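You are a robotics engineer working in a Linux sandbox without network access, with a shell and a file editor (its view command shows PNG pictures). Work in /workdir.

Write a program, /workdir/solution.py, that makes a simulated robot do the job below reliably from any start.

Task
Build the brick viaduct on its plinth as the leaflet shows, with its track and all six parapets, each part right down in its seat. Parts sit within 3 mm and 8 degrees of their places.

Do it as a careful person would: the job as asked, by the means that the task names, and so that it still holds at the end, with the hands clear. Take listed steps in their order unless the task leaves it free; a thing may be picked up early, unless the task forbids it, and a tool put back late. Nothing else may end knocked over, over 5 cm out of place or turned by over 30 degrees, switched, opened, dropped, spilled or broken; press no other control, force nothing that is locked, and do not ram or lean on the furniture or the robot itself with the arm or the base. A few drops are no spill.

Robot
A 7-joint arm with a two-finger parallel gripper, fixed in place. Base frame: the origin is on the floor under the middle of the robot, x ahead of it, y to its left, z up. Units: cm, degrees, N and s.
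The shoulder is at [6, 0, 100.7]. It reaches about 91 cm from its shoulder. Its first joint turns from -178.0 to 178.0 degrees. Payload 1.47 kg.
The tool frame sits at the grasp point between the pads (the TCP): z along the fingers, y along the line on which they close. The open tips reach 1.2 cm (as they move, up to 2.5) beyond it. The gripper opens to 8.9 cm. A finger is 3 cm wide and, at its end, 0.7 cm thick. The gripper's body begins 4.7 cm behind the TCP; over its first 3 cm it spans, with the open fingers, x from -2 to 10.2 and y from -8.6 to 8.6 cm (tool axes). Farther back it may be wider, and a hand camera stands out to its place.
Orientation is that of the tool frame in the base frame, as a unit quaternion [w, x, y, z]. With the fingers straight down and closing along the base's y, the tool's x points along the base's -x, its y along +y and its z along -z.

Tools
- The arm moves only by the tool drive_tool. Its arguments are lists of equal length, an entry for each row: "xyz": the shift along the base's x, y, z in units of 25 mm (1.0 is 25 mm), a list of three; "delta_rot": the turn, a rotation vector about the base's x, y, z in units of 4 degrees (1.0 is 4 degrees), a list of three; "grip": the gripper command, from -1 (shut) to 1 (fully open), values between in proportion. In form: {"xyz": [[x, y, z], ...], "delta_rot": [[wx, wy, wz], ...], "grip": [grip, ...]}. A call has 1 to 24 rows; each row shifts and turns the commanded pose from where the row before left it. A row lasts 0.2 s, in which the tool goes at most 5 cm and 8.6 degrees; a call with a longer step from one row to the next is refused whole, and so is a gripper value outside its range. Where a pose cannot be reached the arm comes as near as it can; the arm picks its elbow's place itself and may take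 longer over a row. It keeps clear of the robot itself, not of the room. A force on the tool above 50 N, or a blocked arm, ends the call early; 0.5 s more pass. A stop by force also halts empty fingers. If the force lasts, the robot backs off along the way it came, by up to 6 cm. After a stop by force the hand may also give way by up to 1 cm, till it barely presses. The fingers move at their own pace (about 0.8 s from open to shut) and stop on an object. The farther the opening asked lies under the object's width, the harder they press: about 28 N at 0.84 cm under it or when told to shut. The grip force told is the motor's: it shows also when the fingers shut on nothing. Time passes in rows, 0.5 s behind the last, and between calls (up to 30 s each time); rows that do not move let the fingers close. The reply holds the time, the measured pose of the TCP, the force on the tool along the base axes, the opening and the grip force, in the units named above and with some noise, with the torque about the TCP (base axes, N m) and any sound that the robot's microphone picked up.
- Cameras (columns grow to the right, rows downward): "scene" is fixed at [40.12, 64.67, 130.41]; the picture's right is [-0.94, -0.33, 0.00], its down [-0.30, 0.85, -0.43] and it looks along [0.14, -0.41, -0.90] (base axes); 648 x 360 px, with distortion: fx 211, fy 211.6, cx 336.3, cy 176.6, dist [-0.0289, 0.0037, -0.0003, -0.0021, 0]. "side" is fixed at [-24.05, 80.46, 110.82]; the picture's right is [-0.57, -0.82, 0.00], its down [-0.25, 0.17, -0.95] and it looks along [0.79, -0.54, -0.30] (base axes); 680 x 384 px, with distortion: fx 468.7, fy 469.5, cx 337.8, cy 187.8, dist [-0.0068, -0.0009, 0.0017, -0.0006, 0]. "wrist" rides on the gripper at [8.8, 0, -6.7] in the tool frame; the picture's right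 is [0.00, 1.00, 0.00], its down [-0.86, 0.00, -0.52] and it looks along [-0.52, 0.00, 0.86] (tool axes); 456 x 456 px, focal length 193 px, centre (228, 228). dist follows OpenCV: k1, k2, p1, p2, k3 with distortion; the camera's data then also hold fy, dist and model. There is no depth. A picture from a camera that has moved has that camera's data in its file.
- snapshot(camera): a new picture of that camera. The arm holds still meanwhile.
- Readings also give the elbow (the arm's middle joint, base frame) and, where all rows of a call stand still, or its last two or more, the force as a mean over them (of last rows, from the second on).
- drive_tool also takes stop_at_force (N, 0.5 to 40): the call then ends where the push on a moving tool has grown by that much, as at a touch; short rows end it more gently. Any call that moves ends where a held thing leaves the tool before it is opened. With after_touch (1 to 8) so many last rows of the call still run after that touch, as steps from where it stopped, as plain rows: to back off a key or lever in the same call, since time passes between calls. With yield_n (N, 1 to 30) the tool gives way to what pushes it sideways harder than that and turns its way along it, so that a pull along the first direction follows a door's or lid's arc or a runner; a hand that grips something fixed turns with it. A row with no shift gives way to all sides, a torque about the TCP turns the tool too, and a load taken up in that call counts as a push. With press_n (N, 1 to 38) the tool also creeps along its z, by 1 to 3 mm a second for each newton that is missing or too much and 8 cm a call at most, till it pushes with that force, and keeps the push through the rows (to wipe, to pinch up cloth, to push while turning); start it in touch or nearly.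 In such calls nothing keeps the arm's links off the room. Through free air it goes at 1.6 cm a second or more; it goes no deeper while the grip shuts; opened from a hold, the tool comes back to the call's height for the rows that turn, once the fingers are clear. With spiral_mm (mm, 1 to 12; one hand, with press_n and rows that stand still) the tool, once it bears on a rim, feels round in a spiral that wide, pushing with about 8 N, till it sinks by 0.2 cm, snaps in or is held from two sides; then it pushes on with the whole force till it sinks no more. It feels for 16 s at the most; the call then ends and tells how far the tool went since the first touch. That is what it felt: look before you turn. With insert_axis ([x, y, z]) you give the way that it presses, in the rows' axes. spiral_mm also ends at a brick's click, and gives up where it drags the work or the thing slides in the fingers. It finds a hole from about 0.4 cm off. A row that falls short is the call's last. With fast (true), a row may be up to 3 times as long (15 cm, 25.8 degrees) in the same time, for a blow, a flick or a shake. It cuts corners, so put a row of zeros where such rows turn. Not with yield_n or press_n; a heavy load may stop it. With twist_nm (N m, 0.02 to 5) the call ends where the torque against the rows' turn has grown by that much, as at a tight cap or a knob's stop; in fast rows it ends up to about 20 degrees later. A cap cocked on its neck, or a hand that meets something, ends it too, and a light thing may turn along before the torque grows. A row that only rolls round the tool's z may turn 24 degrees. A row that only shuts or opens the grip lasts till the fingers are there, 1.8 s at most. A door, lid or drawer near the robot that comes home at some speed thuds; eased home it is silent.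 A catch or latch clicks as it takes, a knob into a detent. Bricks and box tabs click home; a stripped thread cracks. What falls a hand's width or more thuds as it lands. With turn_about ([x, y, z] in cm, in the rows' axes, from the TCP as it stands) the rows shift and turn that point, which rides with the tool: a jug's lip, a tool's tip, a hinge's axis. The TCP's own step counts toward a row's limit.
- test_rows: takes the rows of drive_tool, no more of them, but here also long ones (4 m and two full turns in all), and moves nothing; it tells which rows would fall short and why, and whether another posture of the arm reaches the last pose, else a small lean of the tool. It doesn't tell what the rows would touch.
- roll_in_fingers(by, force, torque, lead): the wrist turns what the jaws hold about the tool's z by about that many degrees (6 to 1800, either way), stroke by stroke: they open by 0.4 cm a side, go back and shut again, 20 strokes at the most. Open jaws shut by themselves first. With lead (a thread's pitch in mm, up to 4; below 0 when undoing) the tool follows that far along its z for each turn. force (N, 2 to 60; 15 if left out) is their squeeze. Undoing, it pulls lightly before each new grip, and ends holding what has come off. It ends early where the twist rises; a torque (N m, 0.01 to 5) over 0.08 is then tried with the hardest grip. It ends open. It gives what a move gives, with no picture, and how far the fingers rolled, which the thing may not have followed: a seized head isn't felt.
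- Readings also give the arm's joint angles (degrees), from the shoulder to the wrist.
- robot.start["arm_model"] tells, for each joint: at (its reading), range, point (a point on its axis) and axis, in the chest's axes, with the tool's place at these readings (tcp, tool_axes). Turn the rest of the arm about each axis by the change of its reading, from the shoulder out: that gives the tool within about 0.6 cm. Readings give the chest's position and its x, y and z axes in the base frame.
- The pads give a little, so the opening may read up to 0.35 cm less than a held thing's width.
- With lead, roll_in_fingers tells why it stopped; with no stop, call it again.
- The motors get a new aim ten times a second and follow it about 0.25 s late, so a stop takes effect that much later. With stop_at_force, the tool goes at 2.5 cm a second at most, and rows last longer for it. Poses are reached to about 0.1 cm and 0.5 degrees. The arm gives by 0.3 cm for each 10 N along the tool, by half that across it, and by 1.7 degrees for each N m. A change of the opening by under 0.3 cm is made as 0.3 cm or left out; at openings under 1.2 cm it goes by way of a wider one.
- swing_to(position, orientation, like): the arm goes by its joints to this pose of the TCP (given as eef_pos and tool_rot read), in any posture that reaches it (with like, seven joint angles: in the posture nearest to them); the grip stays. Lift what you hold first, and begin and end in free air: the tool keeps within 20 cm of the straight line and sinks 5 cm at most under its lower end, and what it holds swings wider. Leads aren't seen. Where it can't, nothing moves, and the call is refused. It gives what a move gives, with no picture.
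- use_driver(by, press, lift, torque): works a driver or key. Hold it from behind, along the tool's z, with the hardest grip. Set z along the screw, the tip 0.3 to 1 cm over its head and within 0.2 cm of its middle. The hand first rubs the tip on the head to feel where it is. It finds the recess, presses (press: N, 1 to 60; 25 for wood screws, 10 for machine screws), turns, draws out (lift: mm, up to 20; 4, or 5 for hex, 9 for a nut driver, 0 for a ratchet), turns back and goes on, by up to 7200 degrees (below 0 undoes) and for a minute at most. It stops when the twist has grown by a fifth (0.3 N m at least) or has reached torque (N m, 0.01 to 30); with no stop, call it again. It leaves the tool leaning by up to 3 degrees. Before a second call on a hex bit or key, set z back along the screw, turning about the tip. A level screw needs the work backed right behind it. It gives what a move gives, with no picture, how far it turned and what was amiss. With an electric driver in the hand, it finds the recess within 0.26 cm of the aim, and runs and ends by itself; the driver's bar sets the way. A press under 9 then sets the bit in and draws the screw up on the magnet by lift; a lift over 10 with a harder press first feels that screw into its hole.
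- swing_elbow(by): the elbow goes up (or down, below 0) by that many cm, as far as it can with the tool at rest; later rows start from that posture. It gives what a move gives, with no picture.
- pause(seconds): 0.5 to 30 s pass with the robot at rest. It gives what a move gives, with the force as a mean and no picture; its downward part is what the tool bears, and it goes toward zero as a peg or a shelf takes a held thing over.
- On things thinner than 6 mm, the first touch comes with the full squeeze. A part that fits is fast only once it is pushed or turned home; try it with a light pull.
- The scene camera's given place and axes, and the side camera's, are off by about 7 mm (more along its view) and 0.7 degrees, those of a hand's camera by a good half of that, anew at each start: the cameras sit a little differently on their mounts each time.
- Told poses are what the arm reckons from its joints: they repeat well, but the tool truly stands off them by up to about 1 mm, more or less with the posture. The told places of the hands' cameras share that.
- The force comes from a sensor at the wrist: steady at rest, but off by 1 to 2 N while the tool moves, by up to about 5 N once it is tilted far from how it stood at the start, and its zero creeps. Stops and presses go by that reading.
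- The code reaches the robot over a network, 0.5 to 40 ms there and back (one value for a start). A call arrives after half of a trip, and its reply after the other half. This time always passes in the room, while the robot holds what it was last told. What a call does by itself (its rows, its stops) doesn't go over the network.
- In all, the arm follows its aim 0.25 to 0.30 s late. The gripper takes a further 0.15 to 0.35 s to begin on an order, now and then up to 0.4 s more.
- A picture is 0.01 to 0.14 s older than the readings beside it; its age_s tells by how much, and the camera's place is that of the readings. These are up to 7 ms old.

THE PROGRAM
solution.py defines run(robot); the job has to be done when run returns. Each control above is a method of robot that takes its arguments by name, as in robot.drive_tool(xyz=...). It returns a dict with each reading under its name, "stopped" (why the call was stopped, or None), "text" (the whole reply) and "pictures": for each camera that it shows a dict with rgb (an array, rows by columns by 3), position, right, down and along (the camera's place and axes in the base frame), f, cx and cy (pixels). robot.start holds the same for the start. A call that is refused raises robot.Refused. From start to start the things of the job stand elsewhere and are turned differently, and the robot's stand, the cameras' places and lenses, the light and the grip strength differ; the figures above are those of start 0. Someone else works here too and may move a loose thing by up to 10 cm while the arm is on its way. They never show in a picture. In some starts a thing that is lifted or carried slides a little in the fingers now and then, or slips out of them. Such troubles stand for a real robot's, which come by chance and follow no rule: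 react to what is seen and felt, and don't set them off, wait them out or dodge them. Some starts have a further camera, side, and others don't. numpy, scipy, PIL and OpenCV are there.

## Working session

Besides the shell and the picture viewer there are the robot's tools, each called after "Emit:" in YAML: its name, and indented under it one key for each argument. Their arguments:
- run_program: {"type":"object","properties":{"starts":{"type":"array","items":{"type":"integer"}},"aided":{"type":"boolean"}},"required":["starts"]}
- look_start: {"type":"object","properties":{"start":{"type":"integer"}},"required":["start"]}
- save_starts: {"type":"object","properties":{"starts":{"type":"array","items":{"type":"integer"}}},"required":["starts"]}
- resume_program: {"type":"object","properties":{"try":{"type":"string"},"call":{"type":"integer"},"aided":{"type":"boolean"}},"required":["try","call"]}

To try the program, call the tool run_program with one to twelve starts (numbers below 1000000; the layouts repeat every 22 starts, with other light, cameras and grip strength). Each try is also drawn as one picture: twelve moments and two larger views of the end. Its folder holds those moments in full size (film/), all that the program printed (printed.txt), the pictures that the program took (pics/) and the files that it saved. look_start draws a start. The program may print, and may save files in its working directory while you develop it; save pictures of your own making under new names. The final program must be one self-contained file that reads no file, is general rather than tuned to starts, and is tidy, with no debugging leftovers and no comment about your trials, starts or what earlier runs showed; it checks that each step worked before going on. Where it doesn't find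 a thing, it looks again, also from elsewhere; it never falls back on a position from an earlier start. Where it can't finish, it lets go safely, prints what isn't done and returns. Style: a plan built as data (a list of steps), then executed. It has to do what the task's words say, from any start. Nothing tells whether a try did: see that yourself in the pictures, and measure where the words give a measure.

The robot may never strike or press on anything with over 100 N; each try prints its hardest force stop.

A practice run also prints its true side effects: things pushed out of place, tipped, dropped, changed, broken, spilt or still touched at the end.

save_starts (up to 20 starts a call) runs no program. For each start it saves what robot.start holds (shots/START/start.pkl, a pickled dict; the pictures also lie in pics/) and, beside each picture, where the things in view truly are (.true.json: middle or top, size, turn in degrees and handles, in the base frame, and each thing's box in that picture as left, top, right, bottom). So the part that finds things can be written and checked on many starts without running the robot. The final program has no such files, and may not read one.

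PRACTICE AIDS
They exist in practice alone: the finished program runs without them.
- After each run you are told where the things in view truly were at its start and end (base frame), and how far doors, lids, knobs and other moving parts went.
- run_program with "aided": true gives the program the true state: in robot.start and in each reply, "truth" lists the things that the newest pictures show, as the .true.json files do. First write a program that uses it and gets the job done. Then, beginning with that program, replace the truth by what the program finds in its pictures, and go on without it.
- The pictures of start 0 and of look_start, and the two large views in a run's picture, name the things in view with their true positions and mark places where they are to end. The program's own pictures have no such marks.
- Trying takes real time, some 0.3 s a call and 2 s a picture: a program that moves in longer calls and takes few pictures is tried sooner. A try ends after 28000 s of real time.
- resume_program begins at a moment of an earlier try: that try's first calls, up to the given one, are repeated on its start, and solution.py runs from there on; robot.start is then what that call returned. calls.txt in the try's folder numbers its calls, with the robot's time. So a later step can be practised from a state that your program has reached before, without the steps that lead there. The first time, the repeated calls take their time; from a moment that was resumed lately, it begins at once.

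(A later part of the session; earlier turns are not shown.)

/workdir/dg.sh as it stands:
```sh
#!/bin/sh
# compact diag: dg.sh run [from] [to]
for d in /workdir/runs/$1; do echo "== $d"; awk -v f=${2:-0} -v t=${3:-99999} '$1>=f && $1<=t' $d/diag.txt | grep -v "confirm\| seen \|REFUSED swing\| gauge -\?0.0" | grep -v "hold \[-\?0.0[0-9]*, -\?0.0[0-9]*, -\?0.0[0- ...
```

Emit:
run_program:
  starts: [330,331,332,333,334,335,336,337,338,339,340,341]
  aided: true

```text
start 330: the program ran to its end; ended at 2560 s after 1497 calls; force stops 0; side effects: none; picture: runs/037_start330/film.png
truly, at the start (base frame, cm): viaduct abutment middle [33.4, 64.2, 81.6], turned 90.0 degrees; viaduct pier middle [33.5, 51.1, 80.6], turned 60.0 degrees; viaduct track middle [42.4, 26.9, 76.3], turned -45.0 degrees; viaduct abutment middle [40.8, 48.3, 81.6], turned 165.0 degrees; viaduct pier middle [45.8, 53.6, 80.6], turned -92.0 degrees; viaduct track middle [54.4, 14.8, 76.3], turned -45.0 degrees; viaduct arch middle [84.1, 12.9, 77.6], turned 141.0 degrees; deck slab middle [19.3, 53.0, 75.7], turned 26.0 degrees; parapet wall middle [65.5, 1.7, 76.4], turned -45.0 degrees; parapet wall middle [79.4, 19.2, 76.0], turned -153.0 degrees; viaduct arch middle [88.8, -0.1, 77.0], turned -167.0 degrees; deck slab middle [26.0, 43.9, 75.8], turned -98.0 degrees; parapet wall middle [68.3, 4.5, 76.4], turned -45.0 degrees; parapet wall middle [82.1, -9.0, 74.8], turned -130.0 degrees; viaduct arch middle [80.3, 8.1, 77.6], turned -45.0 degrees; deck slab middle [33.9, 37.5, 75.8], turned 45.0 degrees
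truly, at the end (base frame, cm): viaduct abutment middle [69.7, 21.6, 83.0], turned 135.0 degrees; viaduct pier middle [62.6, 28.7, 82.0], turned 135.0 degrees; viaduct track middle [54.7, 36.7, 88.5], turned -45.0 degrees; viaduct abutment middle [49.2, 42.1, 83.0], turned -45.0 degrees; viaduct pier middle [56.2, 35.0, 82.0], turned -45.0 degrees; viaduct track middle [56.2, 23.6, 75.6], turned -42.0 degrees; viaduct arch middle [59.5, 31.8, 85.2], turned 135.0 degrees; deck slab middle [18.4, 54.4, 74.9], turned 40.0 degrees; parapet wall middle [57.9, 30.2, 88.8], turned -45.0 degrees; parapet wall middle [78.9, 15.4, 75.5], turned 167.0 degrees; viaduct arch middle [90.3, 24.9, 76.4], turned -17.0 degrees; deck slab middle [59.5, 31.8, 87.8], turned -45.0 degrees; parapet wall middle [54.8, 39.9, 88.8], turned -45.0 degrees; parapet wall middle [51.6, 36.6, 88.8], turned -45.0 degrees; viaduct arch middle [53.1, 38.2, 85.2], turned -45.0 degrees; deck slab middle [53.2, 38.2, 87.8], turned -45.0 degrees
a arch has left the fingers
the arch can be neither grasped nor pushed
the arch can be neither grasped nor pushed
the arch can be neither grasped nor pushed
the arch can be neither grasped nor pushed
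the arch can be neither grasped nor pushed
not done: right arch, right deck, right track, far right parapet, near right parapet
calls 1497 sim 2560 real 2687 cpu 436

start 331: the program ran to its end; ended at 1673 s after 1071 calls; force stops 0; side effects: none; picture: runs/037_start331/film.png
truly, at the start (base frame, cm): viaduct abutment middle [34.6, 57.9, 81.6], turned -111.0 degrees; viaduct pier middle [30.4, 50.2, 80.6], turned -45.0 degrees; viaduct track middle [42.4, 19.8, 76.3], turned -45.0 degrees; viaduct abutment middle [45.2, 46.8, 81.6], turned 67.0 degrees; viaduct pier middle [20.7, 56.9, 76.4], turned 56.0 degrees; viaduct track middle [54.4, 7.8, 76.3], turned -45.0 degrees; viaduct arch middle [82.0, 11.3, 77.6], turned -45.0 degrees; deck slab middle [21.1, 45.9, 75.8], turned -57.0 degrees; parapet wall middle [65.5, -5.4, 76.4], turned -45.0 degrees; parapet wall middle [73.8, -13.7, 76.4], turned -45.0 degrees; viaduct arch middle [90.2, 3.2, 77.6], turned -45.0 degrees; deck slab middle [27.9, 36.4, 75.8], turned 45.0 degrees; parapet wall middle [68.3, -2.5, 76.4], turned -45.0 degrees; parapet wall middle [79.6, -10.8, 75.8], turned 141.0 degrees; viaduct arch middle [80.3, 1.1, 77.6], turned -45.0 degrees; deck slab middle [30.3, 26.4, 75.8], turned 28.0 degrees
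truly, at the end (base frame, cm): viaduct abutment middle [49.2, 35.0, 83.0], turned -45.0 degrees; viaduct pier middle [56.2, 28.0, 82.0], turned -45.0 degrees; viaduct track middle [64.2, 19.9, 88.5], turned -45.0 degrees; viaduct abutment middle [69.7, 14.5, 83.0], turned 135.0 degrees; viaduct pier middle [62.6, 21.6, 82.0], turned 135.0 degrees; viaduct track middle [54.7, 29.5, 88.5], turned -45.0 degrees; viaduct arch middle [59.4, 24.7, 85.2], turned 135.0 degrees; deck slab middle [59.5, 24.7, 87.8], turned -45.0 degrees; parapet wall middle [54.7, 32.7, 88.8], turned -45.0 degrees; parapet wall middle [67.4, 20.0, 88.8], turned -45.0 degrees; viaduct arch middle [65.8, 18.3, 85.2], turned 135.0 degrees; deck slab middle [53.1, 31.2, 87.8], turned 135.0 degrees; parapet wall middle [61.1, 26.4, 88.8], turned -45.0 degrees; parapet wall middle [57.9, 23.2, 88.8], turned 135.0 degrees; viaduct arch middle [53.1, 31.1, 85.2], turned -45.0 degrees; deck slab middle [65.8, 18.4, 87.8], turned -45.0 degrees
a pier has left the fingers
a pier has left the fingers
a arch has left the fingers
a deck has left the fingers
a deck has left the fingers
a parapet has left the fingers
calls 1071 sim 1674 real 1959 cpu 140

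start 332: the program ran to its end; ended at 1364 s after 809 calls; force stops 0; side effects: none; picture: runs/037_start332/film.png
truly, at the start (base frame, cm): viaduct abutment middle [29.1, 63.7, 81.6], turned -162.0 degrees; viaduct pier middle [12.2, 66.2, 76.4], turned -129.0 degrees; viaduct track middle [35.4, 26.9, 76.3], turned -45.0 degrees; viaduct abutment middle [26.2, 53.0, 81.6], turned -143.0 degrees; viaduct pier middle [37.9, 49.9, 80.6], turned -22.0 degrees; viaduct track middle [47.4, 14.8, 76.3], turned -45.0 degrees; viaduct arch middle [75.0, 18.4, 77.6], turned -45.0 degrees; deck slab middle [11.3, 54.0, 75.4], turned -3.0 degrees; parapet wall middle [58.4, 1.7, 76.4], turned -45.0 degrees; parapet wall middle [66.8, -6.6, 76.4], turned -45.0 degrees; viaduct arch middle [83.1, 10.3, 77.6], turned -45.0 degrees; deck slab middle [20.9, 43.5, 75.8], turned 45.0 degrees; parapet wall middle [80.5, 0.1, 76.0], turned -84.0 degrees; parapet wall middle [69.6, -3.8, 76.4], turned -45.0 degrees; viaduct arch middle [69.9, 9.9, 77.6], turned -17.0 degrees; deck slab middle [26.9, 37.5, 75.8], turned 45.0 degrees
truly, at the end (base frame, cm): viaduct abutment middle [62.6, 21.6, 83.0], turned 135.0 degrees; viaduct pier middle [55.5, 28.7, 82.0], turned -45.0 degrees; viaduct track middle [47.6, 36.7, 88.5], turned -45.0 degrees; viaduct abutment middle [42.1, 42.1, 83.0], turned -44.0 degrees; viaduct pier middle [49.2, 35.0, 82.0], turned -45.0 degrees; viaduct track middle [57.2, 27.1, 88.5], turned -45.0 degrees; viaduct arch middle [52.4, 31.9, 85.2], turned -45.0 degrees; deck slab middle [52.4, 31.9, 87.8], turned -45.0 degrees; parapet wall middle [47.6, 39.8, 88.8], turned -45.0 degrees; parapet wall middle [60.4, 27.1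, 88.8], turned -45.0 degrees; viaduct arch middle [58.7, 25.5, 85.2], turned -45.0 degrees; deck slab middle [46.0, 38.3, 87.8], turned 135.0 degrees; parapet wall middle [57.2, 23.8, 88.8], turned 135.0 degrees; parapet wall middle [53.9, 33.5, 88.8], turned -46.0 degrees; viaduct arch middle [46.0, 38.3, 85.2], turned -45.0 degrees; deck slab middle [58.8, 25.5, 87.8], turned 135.0 degrees
a pier has left the fingers
a pier has left the fingers
a parapet has left the fingers
a parapet has left the fingers
the viaduct is built
calls 809 sim 1364 real 1667 cpu 135

start 333: the program ran to its end; ended at 3224 s after 1860 calls; force stops 0; side effects: none; picture: runs/037_start333/film.png
truly, at the start (base frame, cm): viaduct abutment middle [54.2, 14.2, 81.6], turned 30.0 degrees; viaduct pier middle [52.4, 1.9, 80.6], turned 13.0 degrees; viaduct track middle [34.0, -16.0, 76.3], turned -90.0 degrees; viaduct abutment middle [34.6, 29.5, 76.5], turned 30.0 degrees; viaduct pier middle [53.9, 8.1, 80.6], turned -94.0 degrees; viaduct track middle [34.0, -33.0, 76.3], turned -90.0 degrees; viaduct arch middle [51.4, -50.9, 77.6], turned -174.0 degrees; deck slab middle [31.3, 15.8, 75.8], turned -94.0 degrees; parapet wall middle [32.5, -50.1, 76.4], turned -90.0 degrees; parapet wall middle [33.8, -69.5, 74.8], turned -22.0 degrees; viaduct arch middle [56.0, -61.5, 77.6], turned -90.0 degrees; deck slab middle [35.5, 6.0, 75.8], turned 0.0 degrees; parapet wall middle [36.5, -50.1, 76.4], turned -90.0 degrees; parapet wall middle [36.5, -61.9, 76.4], turned -90.0 degrees; viaduct arch middle [47.4, -61.5, 77.6], turned 69.0 degrees; deck slab middle [37.5, -2.7, 75.8], turned -2.0 degrees
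truly, at the end (base frame, cm): viaduct abutment middle [49.5, -10.0, 83.0], turned -90.0 degrees; viaduct pier middle [49.5, -29.0, 82.0], turned 90.0 degrees; viaduct track middle [49.5, -17.8, 88.5], turned -90.0 degrees; viaduct abutment middle [49.5, -39.0, 83.0], turned 90.0 degrees; viaduct pier middle [49.5, -20.0, 82.0], turned -90.0 degrees; viaduct track middle [49.6, -31.3, 88.5], turned 90.0 degrees; viaduct arch middle [49.6, -15.5, 85.2], turned -90.0 degrees; deck slab middle [49.6, -33.5, 87.8], turned -90.0 degrees; parapet wall middle [51.9, -33.5, 88.8], turned 90.0 degrees; parapet wall middle [47.2, -24.5, 88.8], turned -90.0 degrees; viaduct arch middle [49.6, -33.5, 85.2], turned -90.0 degrees; deck slab middle [49.6, -15.5, 87.8], turned 90.0 degrees; parapet wall middle [51.8, -15.5, 88.8], turned -90.0 degrees; parapet wall middle [51.8, -24.5, 88.8], turned -90.0 degrees; viaduct arch middle [49.5, -24.5, 85.2], turned 90.0 degrees; deck slab middle [49.5, -24.5, 87.8], turned -90.0 degrees
a abutment has left the fingers
a pier has left the fingers
the arch is not where it was
a deck has left the fingers
a track has left the fingers
a track has left the fingers
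not done: near right parapet
calls 1860 sim 3224 real 3379 cpu 346

start 334: the program ran to its end; ended at 1294 s after 797 calls; force stops 0; side effects: none; picture: runs/037_start334/film.png
truly, at the start (base frame, cm): viaduct abutment middle [23.5, 50.9, 81.6], turned 43.0 degrees; viaduct pier middle [37.5, 46.5, 80.6], turned -46.0 degrees; viaduct track middle [35.4, 19.8, 76.3], turned -45.0 degrees; viaduct abutment middle [33.5, 39.1, 81.6], turned -83.0 degrees; viaduct pier middle [31.6, 48.0, 80.6], turned -63.0 degrees; viaduct track middle [47.4, 7.8, 76.3], turned -45.0 degrees; viaduct arch middle [75.0, 11.3, 77.6], turned -45.0 degrees; deck slab middle [11.9, 46.7, 75.4], turned 41.0 degrees; parapet wall middle [58.4, -5.4, 76.4], turned -45.0 degrees; parapet wall middle [80.7, -10.8, 74.8], turned 42.0 degrees; viaduct arch middle [85.6, -0.7, 77.0], turned -25.0 degrees; deck slab middle [17.9, 39.2, 75.8], turned -32.0 degrees; parapet wall middle [61.2, -2.5, 76.4], turned -45.0 degrees; parapet wall middle [72.3, -21.0, 74.3], turned 177.0 degrees; viaduct arch middle [73.2, 1.1, 77.6], turned -45.0 degrees; deck slab middle [26.9, 30.4, 75.8], turned 45.0 degrees
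truly, at the end (base frame, cm): viaduct abutment middle [62.6, 14.5, 83.0], turned 135.0 degrees; viaduct pier middle [49.2, 27.9, 82.0], turned -45.0 degrees; viaduct track middle [57.2, 20.0, 88.5], turned -45.0 degrees; viaduct abutment middle [42.1, 35.0, 83.0], turned -45.0 degrees; viaduct pier middle [55.5, 21.6, 82.0], turned -45.0 degrees; viaduct track middle [47.6, 29.6, 88.5], turned -45.0 degrees; viaduct arch middle [46.1, 31.1, 85.2], turned -45.0 degrees; deck slab middle [58.8, 18.4, 87.8], turned 135.0 degrees; parapet wall middle [54.0, 26.4, 88.8], turned -45.0 degrees; parapet wall middle [44.4, 29.5, 88.8], turned -46.0 degrees; viaduct arch middle [58.8, 18.4, 85.2], turned -45.0 degrees; deck slab middle [52.4, 24.8, 87.8], turned -45.0 degrees; parapet wall middle [47.6, 32.7, 88.8], turned -46.0 degrees; parapet wall middle [57.1, 16.8, 88.8], turned -45.0 degrees; viaduct arch middle [52.4, 24.8, 85.2], turned -45.0 degrees; deck slab middle [46.1, 31.1, 87.8], turned 134.0 degrees
a arch has left the fingers
the arch is not where it was
a parapet has left the fingers
a parapet has left the fingers
a parapet has left the fingers
the viaduct is built
calls 797 sim 1294 real 1586 cpu 121

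start 335: the program ran to its end; ended at 1745 s after 1083 calls; force stops 0; side effects: none; picture: runs/037_start335/film.png
truly, at the start (base frame, cm): viaduct abutment middle [36.2, 33.9, 81.6], turned -76.0 degrees; viaduct pier middle [29.4, 43.8, 80.6], turned -60.0 degrees; viaduct track middle [38.9, 16.3, 76.3], turned -45.0 degrees; viaduct abutment middle [38.9, 47.4, 81.6], turned -45.0 degrees; viaduct pier middle [35.1, 52.7, 80.6], turned -131.0 degrees; viaduct track middle [50.9, 4.2, 76.3], turned -45.0 degrees; viaduct arch middle [78.5, 7.8, 77.6], turned -45.0 degrees; deck slab middle [15.8, 37.7, 75.8], turned -150.0 degrees; parapet wall middle [61.9, -8.9, 76.4], turned -45.0 degrees; parapet wall middle [70.3, -17.3, 76.4], turned -45.0 degrees; viaduct arch middle [83.6, -17.1, 76.4], turned -119.0 degrees; deck slab middle [24.4, 32.9, 75.8], turned 45.0 degrees; parapet wall middle [64.8, -6.1, 76.4], turned -45.0 degrees; parapet wall middle [85.6, -6.8, 76.0], turned -80.0 degrees; viaduct arch middle [76.7, -2.5, 77.6], turned -45.0 degrees; deck slab middle [30.4, 26.9, 75.8], turned 45.0 degrees
truly, at the end (base frame, cm): viaduct abutment middle [66.1, 11.0, 83.0], turned 135.0 degrees; viaduct pier middle [52.7, 24.4, 82.0], turned -45.0 degrees; viaduct track middle [51.1, 26.1, 88.5], turned -45.0 degrees; viaduct abutment middle [45.7, 31.5, 83.0], turned -45.0 degrees; viaduct pier middle [59.1, 18.1, 82.0], turned -45.0 degrees; viaduct track middle [60.7, 16.5, 88.5], turned 135.0 degrees; viaduct arch middle [55.9, 21.3, 85.2], turned -45.0 degrees; deck slab middle [55.9, 21.3, 87.8], turned 135.0 degrees; parapet wall middle [47.9, 26.0, 88.8], turned -45.0 degrees; parapet wall middle [51.2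, 29.3, 88.8], turned -45.0 degrees; viaduct arch middle [62.3, 14.9, 85.2], turned 135.0 degrees; deck slab middle [49.6, 27.6, 87.8], turned 135.0 degrees; parapet wall middle [54.3, 19.6, 88.8], turned -45.0 degrees; parapet wall middle [60.6, 13.3, 88.8], turned 135.0 degrees; viaduct arch middle [49.5, 27.6, 85.2], turned -45.0 degrees; deck slab middle [62.2, 14.9, 87.8], turned -45.0 degrees
a abutment has left the fingers
the arch has left the fingers
a deck has left the fingers
the deck has left the fingers
a track has left the fingers
a track has left the fingers
calls 1083 sim 1745 real 2010 cpu 159

start 336: the program ran to its end; ended at 1682 s after 1120 calls; force stops 0; side effects: vd deck1 on the floor; picture: runs/037_start336/film.png
truly, at the start (base frame, cm): viaduct abutment middle [16.9, 52.4, 81.6], turned 138.0 degrees; viaduct pier middle [16.7, 68.2, 80.6], turned -12.0 degrees; viaduct track middle [28.3, 33.9, 76.3], turned -45.0 degrees; viaduct abutment middle [28.1, 62.4, 81.6], turned 31.0 degrees; viaduct pier middle [27.4, 51.5, 80.6], turned 104.0 degrees; viaduct track middle [40.3, 21.9, 76.3], turned -45.0 degrees; viaduct arch middle [67.9, 25.5, 77.6], turned -45.0 degrees; deck slab middle [6.3, 60.2, 75.8], turned 22.0 degrees; parapet wall middle [51.3, 8.8, 76.4], turned -45.0 degrees; parapet wall middle [59.7, 0.4, 76.4], turned -45.0 degrees; viaduct arch middle [79.8, 12.8, 77.6], turned 41.0 degrees; deck slab middle [9.3, 46.9, 75.8], turned 39.0 degrees; parapet wall middle [68.9, 10.1, 76.0], turned -142.0 degrees; parapet wall middle [66.3, 2.0, 76.0], turned -46.0 degrees; viaduct arch middle [61.6, 12.7, 77.6], turned -144.0 degrees; deck slab middle [19.8, 44.5, 75.8], turned 45.0 degrees
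truly, at the end (base frame, cm): viaduct abutment middle [55.5, 28.7, 83.0], turned 135.0 degrees; viaduct pier middle [48.4, 35.8, 82.0], turned -45.0 degrees; viaduct track middle [40.4, 43.8, 88.5], turned -45.0 degrees; viaduct abutment middle [35.0, 49.2, 83.0], turned -45.0 degrees; viaduct pier middle [42.1, 42.1, 82.0], turned 135.0 degrees; viaduct track middle [40.3, 21.9, 76.3], turned -45.0 degrees; viaduct arch middle [38.9, 45.4, 85.2], turned -45.0 degrees; deck slab middle [45.2, 38.9, 87.8], turned -45.0 degrees; parapet wall middle [46.9, 40.5, 88.8], turned -45.0 degrees; parapet wall middle [40.5, 47.0, 88.8], turned -45.0 degrees; viaduct arch middle [51.6, 32.6, 85.2], turned -45.0 degrees; deck slab middle [-14.2, 41.0, 0.6], turned 4.0 degrees; parapet wall middle [43.7, 37.3, 88.8], turned 134.0 degrees; parapet wall middle [66.3, 2.0, 76.0], turned -46.0 degrees; viaduct arch middle [45.2, 39.0, 85.2], turned 135.0 degrees; deck slab middle [38.9, 45.4, 87.8], turned 135.0 degrees
a abutment has left the fingers
a abutment has left the fingers
a pier has left the fingers
the arch is not where it was
no deck is in sight
no deck is in sight
not done: right deck, right track, far right parapet, near right parapet
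calls 1120 sim 1682 real 1891 cpu 167

start 337: the program ran to its end; ended at 1357 s after 846 calls; force stops 0; side effects: none; picture: runs/037_start337/film.png
truly, at the start (base frame, cm): viaduct abutment middle [22.6, 70.7, 81.6], turned -45.0 degrees; viaduct pier middle [15.0, 62.9, 80.6], turned 144.0 degrees; viaduct track middle [28.3, 33.9, 76.3], turned -45.0 degrees; viaduct abutment middle [29.0, 53.1, 81.6], turned 142.0 degrees; viaduct pier middle [25.0, 64.0, 80.6], turned 158.0 degrees; viaduct track middle [40.3, 21.9, 76.3], turned -45.0 degrees; viaduct arch middle [67.9, 25.5, 77.6], turned -45.0 degrees; deck slab middle [6.2, 56.1, 75.8], turned -94.0 degrees; parapet wall middle [51.3, 8.8, 76.4], turned -45.0 degrees; parapet wall middle [67.6, -3.8, 74.8], turned 18.0 degrees; viaduct arch middle [85.6, 14.6, 76.4], turned 62.0 degrees; deck slab middle [13.8, 50.6, 75.8], turned 45.0 degrees; parapet wall middle [54.2, 11.6, 76.4], turned -45.0 degrees; parapet wall middle [62.5, 3.3, 76.4], turned -45.0 degrees; viaduct arch middle [60.1, 20.2, 77.6], turned 45.0 degrees; deck slab middle [19.8, 44.5, 75.8], turned 45.0 degrees
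truly, at the end (base frame, cm): viaduct abutment middle [55.5, 28.7, 83.0], turned 135.0 degrees; viaduct pier middle [48.4, 35.8, 82.0], turned 135.0 degrees; viaduct track middle [50.1, 34.2, 88.5], turned -45.0 degrees; viaduct abutment middle [35.0, 49.2, 83.0], turned -45.0 degrees; viaduct pier middle [42.1, 42.1, 82.0], turned 135.0 degrees; viaduct track middle [40.5, 43.8, 88.5], turned -45.0 degrees; viaduct arch middle [38.9, 45.3, 85.2], turned -45.0 degrees; deck slab middle [45.3, 39.0, 87.8], turned -45.0 degrees; parapet wall middle [46.9, 40.6, 88.8], turned -45.0 degrees; parapet wall middle [43.7, 37.4, 88.8], turned -45.0 degrees; viaduct arch middle [51.7, 32.6, 85.2], turned -45.0 degrees; deck slab middle [51.7, 32.6, 87.8], turned -45.0 degrees; parapet wall middle [53.3, 34.2, 88.8], turned -45.0 degrees; parapet wall middle [37.3, 43.8, 88.8], turned -45.0 degrees; viaduct arch middle [45.3, 39.0, 85.2], turned -45.0 degrees; deck slab middle [38.9, 45.4, 87.8], turned -45.0 degrees
a pier has left the fingers
a arch has left the fingers
a deck has left the fingers
a track has left the fingers
a parapet has left the fingers
a parapet has left the fingers
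calls 846 sim 1357 real 1626 cpu 114

start 338: the program ran to its end; ended at 1586 s after 1028 calls; force stops 0; side effects: none; picture: runs/037_start338/film.png
truly, at the start (base frame, cm): viaduct abutment middle [44.5, 6.1, 81.6], turned -96.0 degrees; viaduct pier middle [47.9, 15.3, 80.6], turned -89.0 degrees; viaduct track middle [34.0, -11.0, 76.3], turned -90.0 degrees; viaduct abutment middle [55.5, 12.3, 81.6], turned -15.0 degrees; viaduct pier middle [54.2, 4.5, 80.6], turned 120.0 degrees; viaduct track middle [34.0, -28.0, 76.3], turned -90.0 degrees; viaduct arch middle [56.0, -45.0, 77.6], turned -90.0 degrees; deck slab middle [33.7, 23.4, 75.8], turned 60.0 degrees; parapet wall middle [32.5, -45.1, 76.4], turned -90.0 degrees; parapet wall middle [32.9, -66.2, 74.8], turned -141.0 degrees; viaduct arch middle [50.5, -59.0, 77.6], turned -48.0 degrees; deck slab middle [31.4, 12.4, 75.8], turned 160.0 degrees; parapet wall middle [36.5, -45.1, 76.4], turned -90.0 degrees; parapet wall middle [44.0, -65.9, 74.8], turned -167.0 degrees; viaduct arch middle [47.6, -49.3, 77.6], turned -19.0 degrees; deck slab middle [35.5, 2.5, 75.8], turned 0.0 degrees
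truly, at the end (base frame, cm): viaduct abutment middle [49.5, -5.0, 83.0], turned -90.0 degrees; viaduct pier middle [49.5, -15.0, 82.0], turned -90.0 degrees; viaduct track middle [49.5, -26.3, 88.5], turned -90.0 degrees; viaduct abutment middle [49.5, -34.0, 83.0], turned 90.0 degrees; viaduct pier middle [49.5, -24.0, 82.0], turned 90.0 degrees; viaduct track middle [49.6, -12.8, 88.5], turned -90.0 degrees; viaduct arch middle [49.6, -10.5, 85.2], turned -90.0 degrees; deck slab middle [49.6, -19.5, 87.8], turned 90.0 degrees; parapet wall middle [51.9, -28.6, 88.8], turned -90.0 degrees; parapet wall middle [47.3, -10.6, 88.8], turned -90.0 degrees; viaduct arch middle [49.5, -19.5, 85.2], turned -90.0 degrees; deck slab middle [49.6, -28.6, 87.8], turned 90.0 degrees; parapet wall middle [51.9, -10.5, 88.8], turned -90.0 degrees; parapet wall middle [47.3, -28.6, 88.8], turned -90.0 degrees; viaduct arch middle [49.6, -28.5, 85.2], turned 90.0 degrees; deck slab middle [49.6, -10.6, 87.8], turned 90.0 degrees
a pier has left the fingers
the arch has left the fingers
a arch has left the fingers
no arch is in sight
a arch has left the fingers
a arch has left the fingers
calls 1028 sim 1586 real 1863 cpu 138

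start 339: the program ran to its end; ended at 1971 s after 1244 calls; force stops 0; side effects: none; picture: runs/037_start339/film.png
truly, at the start (base frame, cm): viaduct abutment middle [29.7, 56.6, 81.6], turned -45.0 degrees; viaduct pier middle [16.6, 52.7, 79.4], turned -24.0 degrees; viaduct track middle [35.4, 19.8, 76.3], turned -45.0 degrees; viaduct abutment middle [32.8, 38.8, 81.6], turned 41.0 degrees; viaduct pier middle [41.3, 46.7, 80.6], turned 40.0 degrees; viaduct track middle [47.4, 7.8, 76.3], turned -45.0 degrees; viaduct arch middle [68.5, 7.8, 77.6], turned 55.0 degrees; deck slab middle [10.2, 39.3, 75.8], turned 56.0 degrees; parapet wall middle [58.4, -5.4, 76.4], turned -45.0 degrees; parapet wall middle [81.7, -9.9, 74.8], turned 63.0 degrees; viaduct arch middle [87.3, -1.5, 77.0], turned -4.0 degrees; deck slab middle [28.4, 45.3, 75.8], turned 51.0 degrees; parapet wall middle [61.2, -2.5, 76.4], turned -45.0 degrees; parapet wall middle [69.6, -10.9, 76.4], turned -45.0 degrees; viaduct arch middle [73.2, 1.1, 77.6], turned -45.0 degrees; deck slab middle [26.9, 30.4, 75.8], turned 45.0 degrees
truly, at the end (base frame, cm): viaduct abutment middle [42.1, 35.0, 83.0], turned -45.0 degrees; viaduct pier middle [49.1, 28.0, 82.0], turned -45.0 degrees; viaduct track middle [35.4, 19.8, 76.3], turned -45.0 degrees; viaduct abutment middle [62.6, 14.5, 83.0], turned 135.0 degrees; viaduct pier middle [55.5, 21.6, 82.0], turned -45.0 degrees; viaduct track middle [47.5, 29.6, 88.5], turned -45.0 degrees; viaduct arch middle [52.3, 24.8, 85.2], turned -45.0 degrees; deck slab middle [5.6, 39.6, 74.9], turned 82.0 degrees; parapet wall middle [53.9, 26.4, 88.8], turned -45.0 degrees; parapet wall middle [81.7, -9.9, 74.8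], turned 63.0 degrees; viaduct arch middle [64.3, 30.7, 77.3], turned -44.0 degrees; deck slab middle [52.3, 24.8, 87.8], turned 135.0 degrees; parapet wall middle [44.4, 29.5, 88.8], turned -45.0 degrees; parapet wall middle [47.6, 32.7, 88.8], turned -45.0 degrees; viaduct arch middle [46.0, 31.1, 85.2], turned -45.0 degrees; deck slab middle [46.0, 31.2, 87.8], turned 135.0 degrees
the pier has left the fingers
a arch has left the fingers
a arch has left the fingers
a arch has left the fingers
the arch can be neither grasped nor pushed
the arch can be neither grasped nor pushed
not done: right arch, right deck, right track, far right parapet, near right parapet
calls 1244 sim 1971 real 2249 cpu 215

start 340: the program ran to its end; ended at 2284 s after 1372 calls; force stops 0; side effects: none; picture: runs/037_start340/film.png
truly, at the start (base frame, cm): viaduct abutment middle [32.0, 45.7, 81.6], turned -115.0 degrees; viaduct pier middle [26.2, 60.4, 80.6], turned -73.0 degrees; viaduct track middle [35.4, 26.9, 76.3], turned -45.0 degrees; viaduct abutment middle [39.5, 53.9, 81.6], turned 100.0 degrees; viaduct pier middle [33.1, 58.7, 80.6], turned 50.0 degrees; viaduct track middle [47.4, 14.8, 76.3], turned -45.0 degrees; viaduct arch middle [75.0, 18.4, 77.6], turned -45.0 degrees; deck slab middle [11.5, 46.5, 75.8], turned -153.0 degrees; parapet wall middle [58.4, 1.7, 76.4], turned -45.0 degrees; parapet wall middle [66.8, -6.6, 76.4], turned -45.0 degrees; viaduct arch middle [81.3, 3.5, 77.6], turned 64.0 degrees; deck slab middle [20.9, 43.5, 75.8], turned 45.0 degrees; parapet wall middle [61.2, 4.5, 76.4], turned -45.0 degrees; parapet wall middle [74.7, -10.6, 74.8], turned 41.0 degrees; viaduct arch middle [73.2, 8.1, 77.6],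 turned -45.0 degrees; deck slab middle [26.9, 37.5, 75.8], turned 45.0 degrees
truly, at the end (base frame, cm): viaduct abutment middle [42.1, 42.1, 83.0], turned -45.0 degrees; viaduct pier middle [49.2, 35.0, 82.0], turned -45.0 degrees; viaduct track middle [47.7, 36.6, 88.5], turned -45.0 degrees; viaduct abutment middle [62.5, 21.6, 83.0], turned 135.0 degrees; viaduct pier middle [55.5, 28.6, 82.0], turned 135.0 degrees; viaduct track middle [57.2, 27.0, 88.5], turned -45.0 degrees; viaduct arch middle [52.4, 31.8, 85.2], turned -45.0 degrees; deck slab middle [58.8, 25.4, 87.8], turned 135.0 degrees; parapet wall middle [54.0, 33.4, 88.8], turned -45.0 degrees; parapet wall middle [47.7, 39.7, 88.8], turned -45.0 degrees; viaduct arch middle [58.7, 25.4, 85.2], turned 135.0 degrees; deck slab middle [46.1, 38.2, 87.8], turned -45.0 degrees; parapet wall middle [60.4, 27.0, 88.8], turned -45.0 degrees; parapet wall middle [44.5, 36.5, 88.8], turned -45.0 degrees; viaduct arch middle [46.1, 38.2, 85.2], turned -45.0 degrees; deck slab middle [52.4, 31.8, 87.8], turned 135.0 degrees
a deck has left the fingers
a deck has left the fingers
a deck has left the fingers
a parapet has left the fingers
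a parapet has left the fingers
the parapet can be neither grasped nor pushed
not done: near right parapet
calls 1372 sim 2284 real 2554 cpu 281

start 341: the program ran to its end; ended at 1187 s after 740 calls; force stops 0; side effects: none; picture: runs/037_start341/film.png
truly, at the start (base frame, cm): viaduct abutment middle [24.8, 59.4, 81.6], turned 110.0 degrees; viaduct pier middle [11.8, 59.2, 80.6], turned -138.0 degrees; viaduct track middle [21.2, 33.9, 76.3], turned -45.0 degrees; viaduct abutment middle [21.2, 65.1, 81.6], turned -45.0 degrees; viaduct pier middle [15.1, 72.2, 80.6], turned -45.0 degrees; viaduct track middle [33.2, 21.9, 76.3], turned -45.0 degrees; viaduct arch middle [60.8, 25.5, 77.6], turned -45.0 degrees; deck slab middle [0.4, 59.8, 75.8], turned 29.0 degrees; parapet wall middle [53.2, 8.8, 76.0], turned -47.0 degrees; parapet wall middle [52.6, 0.4, 76.4], turned -45.0 degrees; viaduct arch middle [69.1, 14.9, 77.6], turned 128.0 degrees; deck slab middle [6.7, 50.6, 75.8], turned 45.0 degrees; parapet wall middle [68.9, 4.1, 74.8], turned 90.0 degrees; parapet wall middle [55.4, 3.3, 76.4], turned -45.0 degrees; viaduct arch middle [53.0, 19.4, 77.6], turned -32.0 degrees; deck slab middle [19.2, 54.2, 75.8], turned -47.0 degrees
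truly, at the end (base frame, cm): viaduct abutment middle [48.4, 28.6, 83.0], turned 135.0 degrees; viaduct pier middle [41.4, 35.7, 82.0], turned -45.0 degrees; viaduct track middle [33.4, 43.7, 88.5], turned -45.0 degrees; viaduct abutment middle [27.9, 49.1, 83.0], turned -45.0 degrees; viaduct pier middle [35.0, 42.0, 82.0], turned -45.0 degrees; viaduct track middle [43.0, 34.1, 88.5], turned -45.0 degrees; viaduct arch middle [31.8, 45.3, 85.2], turned -45.0 degrees; deck slab middle [31.9, 45.3, 87.8], turned -45.0 degrees; parapet wall middle [36.5, 37.3, 88.8], turned -45.0 degrees; parapet wall middle [39.8, 40.5, 88.8], turned -45.0 degrees; viaduct arch middle [38.2, 38.9, 85.2], turned 135.0 degrees; deck slab middle [44.6, 32.5, 87.8], turned 135.0 degrees; parapet wall middle [46.2, 34.1, 88.8], turned 135.0 degrees; parapet wall middle [30.2, 43.7, 88.8], turned -45.0 degrees; viaduct arch middle [44.5, 32.5, 85.2], turned -45.0 degrees; deck slab middle [38.2, 38.9, 87.8], turned -45.0 degrees
the abutment has left the fingers
a pier has left the fingers
a deck has left the fingers
a track has left the fingers
a parapet has left the fingers
a parapet has left the fingers
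calls 740 sim 1187 real 1440 cpu 115
```

```bash
cd /workdir && ls && ls runs | tail -30 && cat dq.sh && wc -l src/*.py
```

```text
__pycache__
baseline_030.py
big.py
cal.pkl
col.pkl
dev.py
devrun.py
dg.sh
dq.sh
ed.py
exp1.py
exp2.py
exp3.py
exp4.py
exp5.py
exp6.py
exp7.py
exp8.py
kin.py
lay.py
m
m1.py
m2.py
m3.py
mc
mc.py
mc1.txt
mc2.txt
mc3.txt
meas.py
mk.sh
mkdev.sh
mkfinal.sh
mont.py
mq.py
n
o1.txt
o2.txt
ov.py
pics
prof
q1.py
q10.py
q11.py
q12.py
q13.py
q14.py
q15.py
q16.py
q17.py
q18.py
q19.py
q2.py
q20.py
q21.py
q22.py
q23.py
q24.py
q25.py
q26.py
q27.py
q28.py
q3.py
q4.py
q5.py
q6.py
q7.py
q8.py
q9.py
reg.py
rr.py
runs
sh.py
shots
solution.py
src
src_v1
src_v2
src_v3
src_v4
src_v5
src_v6
src_v7
src_v8
src_v9
start0
t1.py
t10.py
t11.py
t12.py
t13.py
t14.py
t2.py
t3.py
t4.py
t5.py
t6.py
t7.py
t8.py
t9.py
tr.py
v
via.py
035_start318
035_start319
035_start320
035_start321
035_start322
035_start323
036_start300
036_start301
036_start302
036_start303
036_start304
036_start305
036_start306
036_start307
036_start308
036_start309
036_start310
036_start311
037_start330
037_start331
037_start332
037_start333
037_start334
037_start335
037_start336
037_start337
037_start338
037_start339
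037_start340
037_start341
#!/bin/sh
./dg.sh "$1" $2 $3 | grep -v "insert.*gap -\?0.[01]\| judge.*\[-\?0.0[0-9]*\(,-\?0.0[0-9]*\)\?\]\|seat cost [012]\|insert \[0,0\]\| stand .* -\?0.0"
   133 src/a_geom.py
   169 src/b_kit.py
    36 src/c_hand.py
   242 src/d_view.py
   347 src/e_find.py
   268 src/f_arm.py
   194 src/g_world.py
   544 src/h_plan.py
   443 src/i_build.py
  2376 total
```

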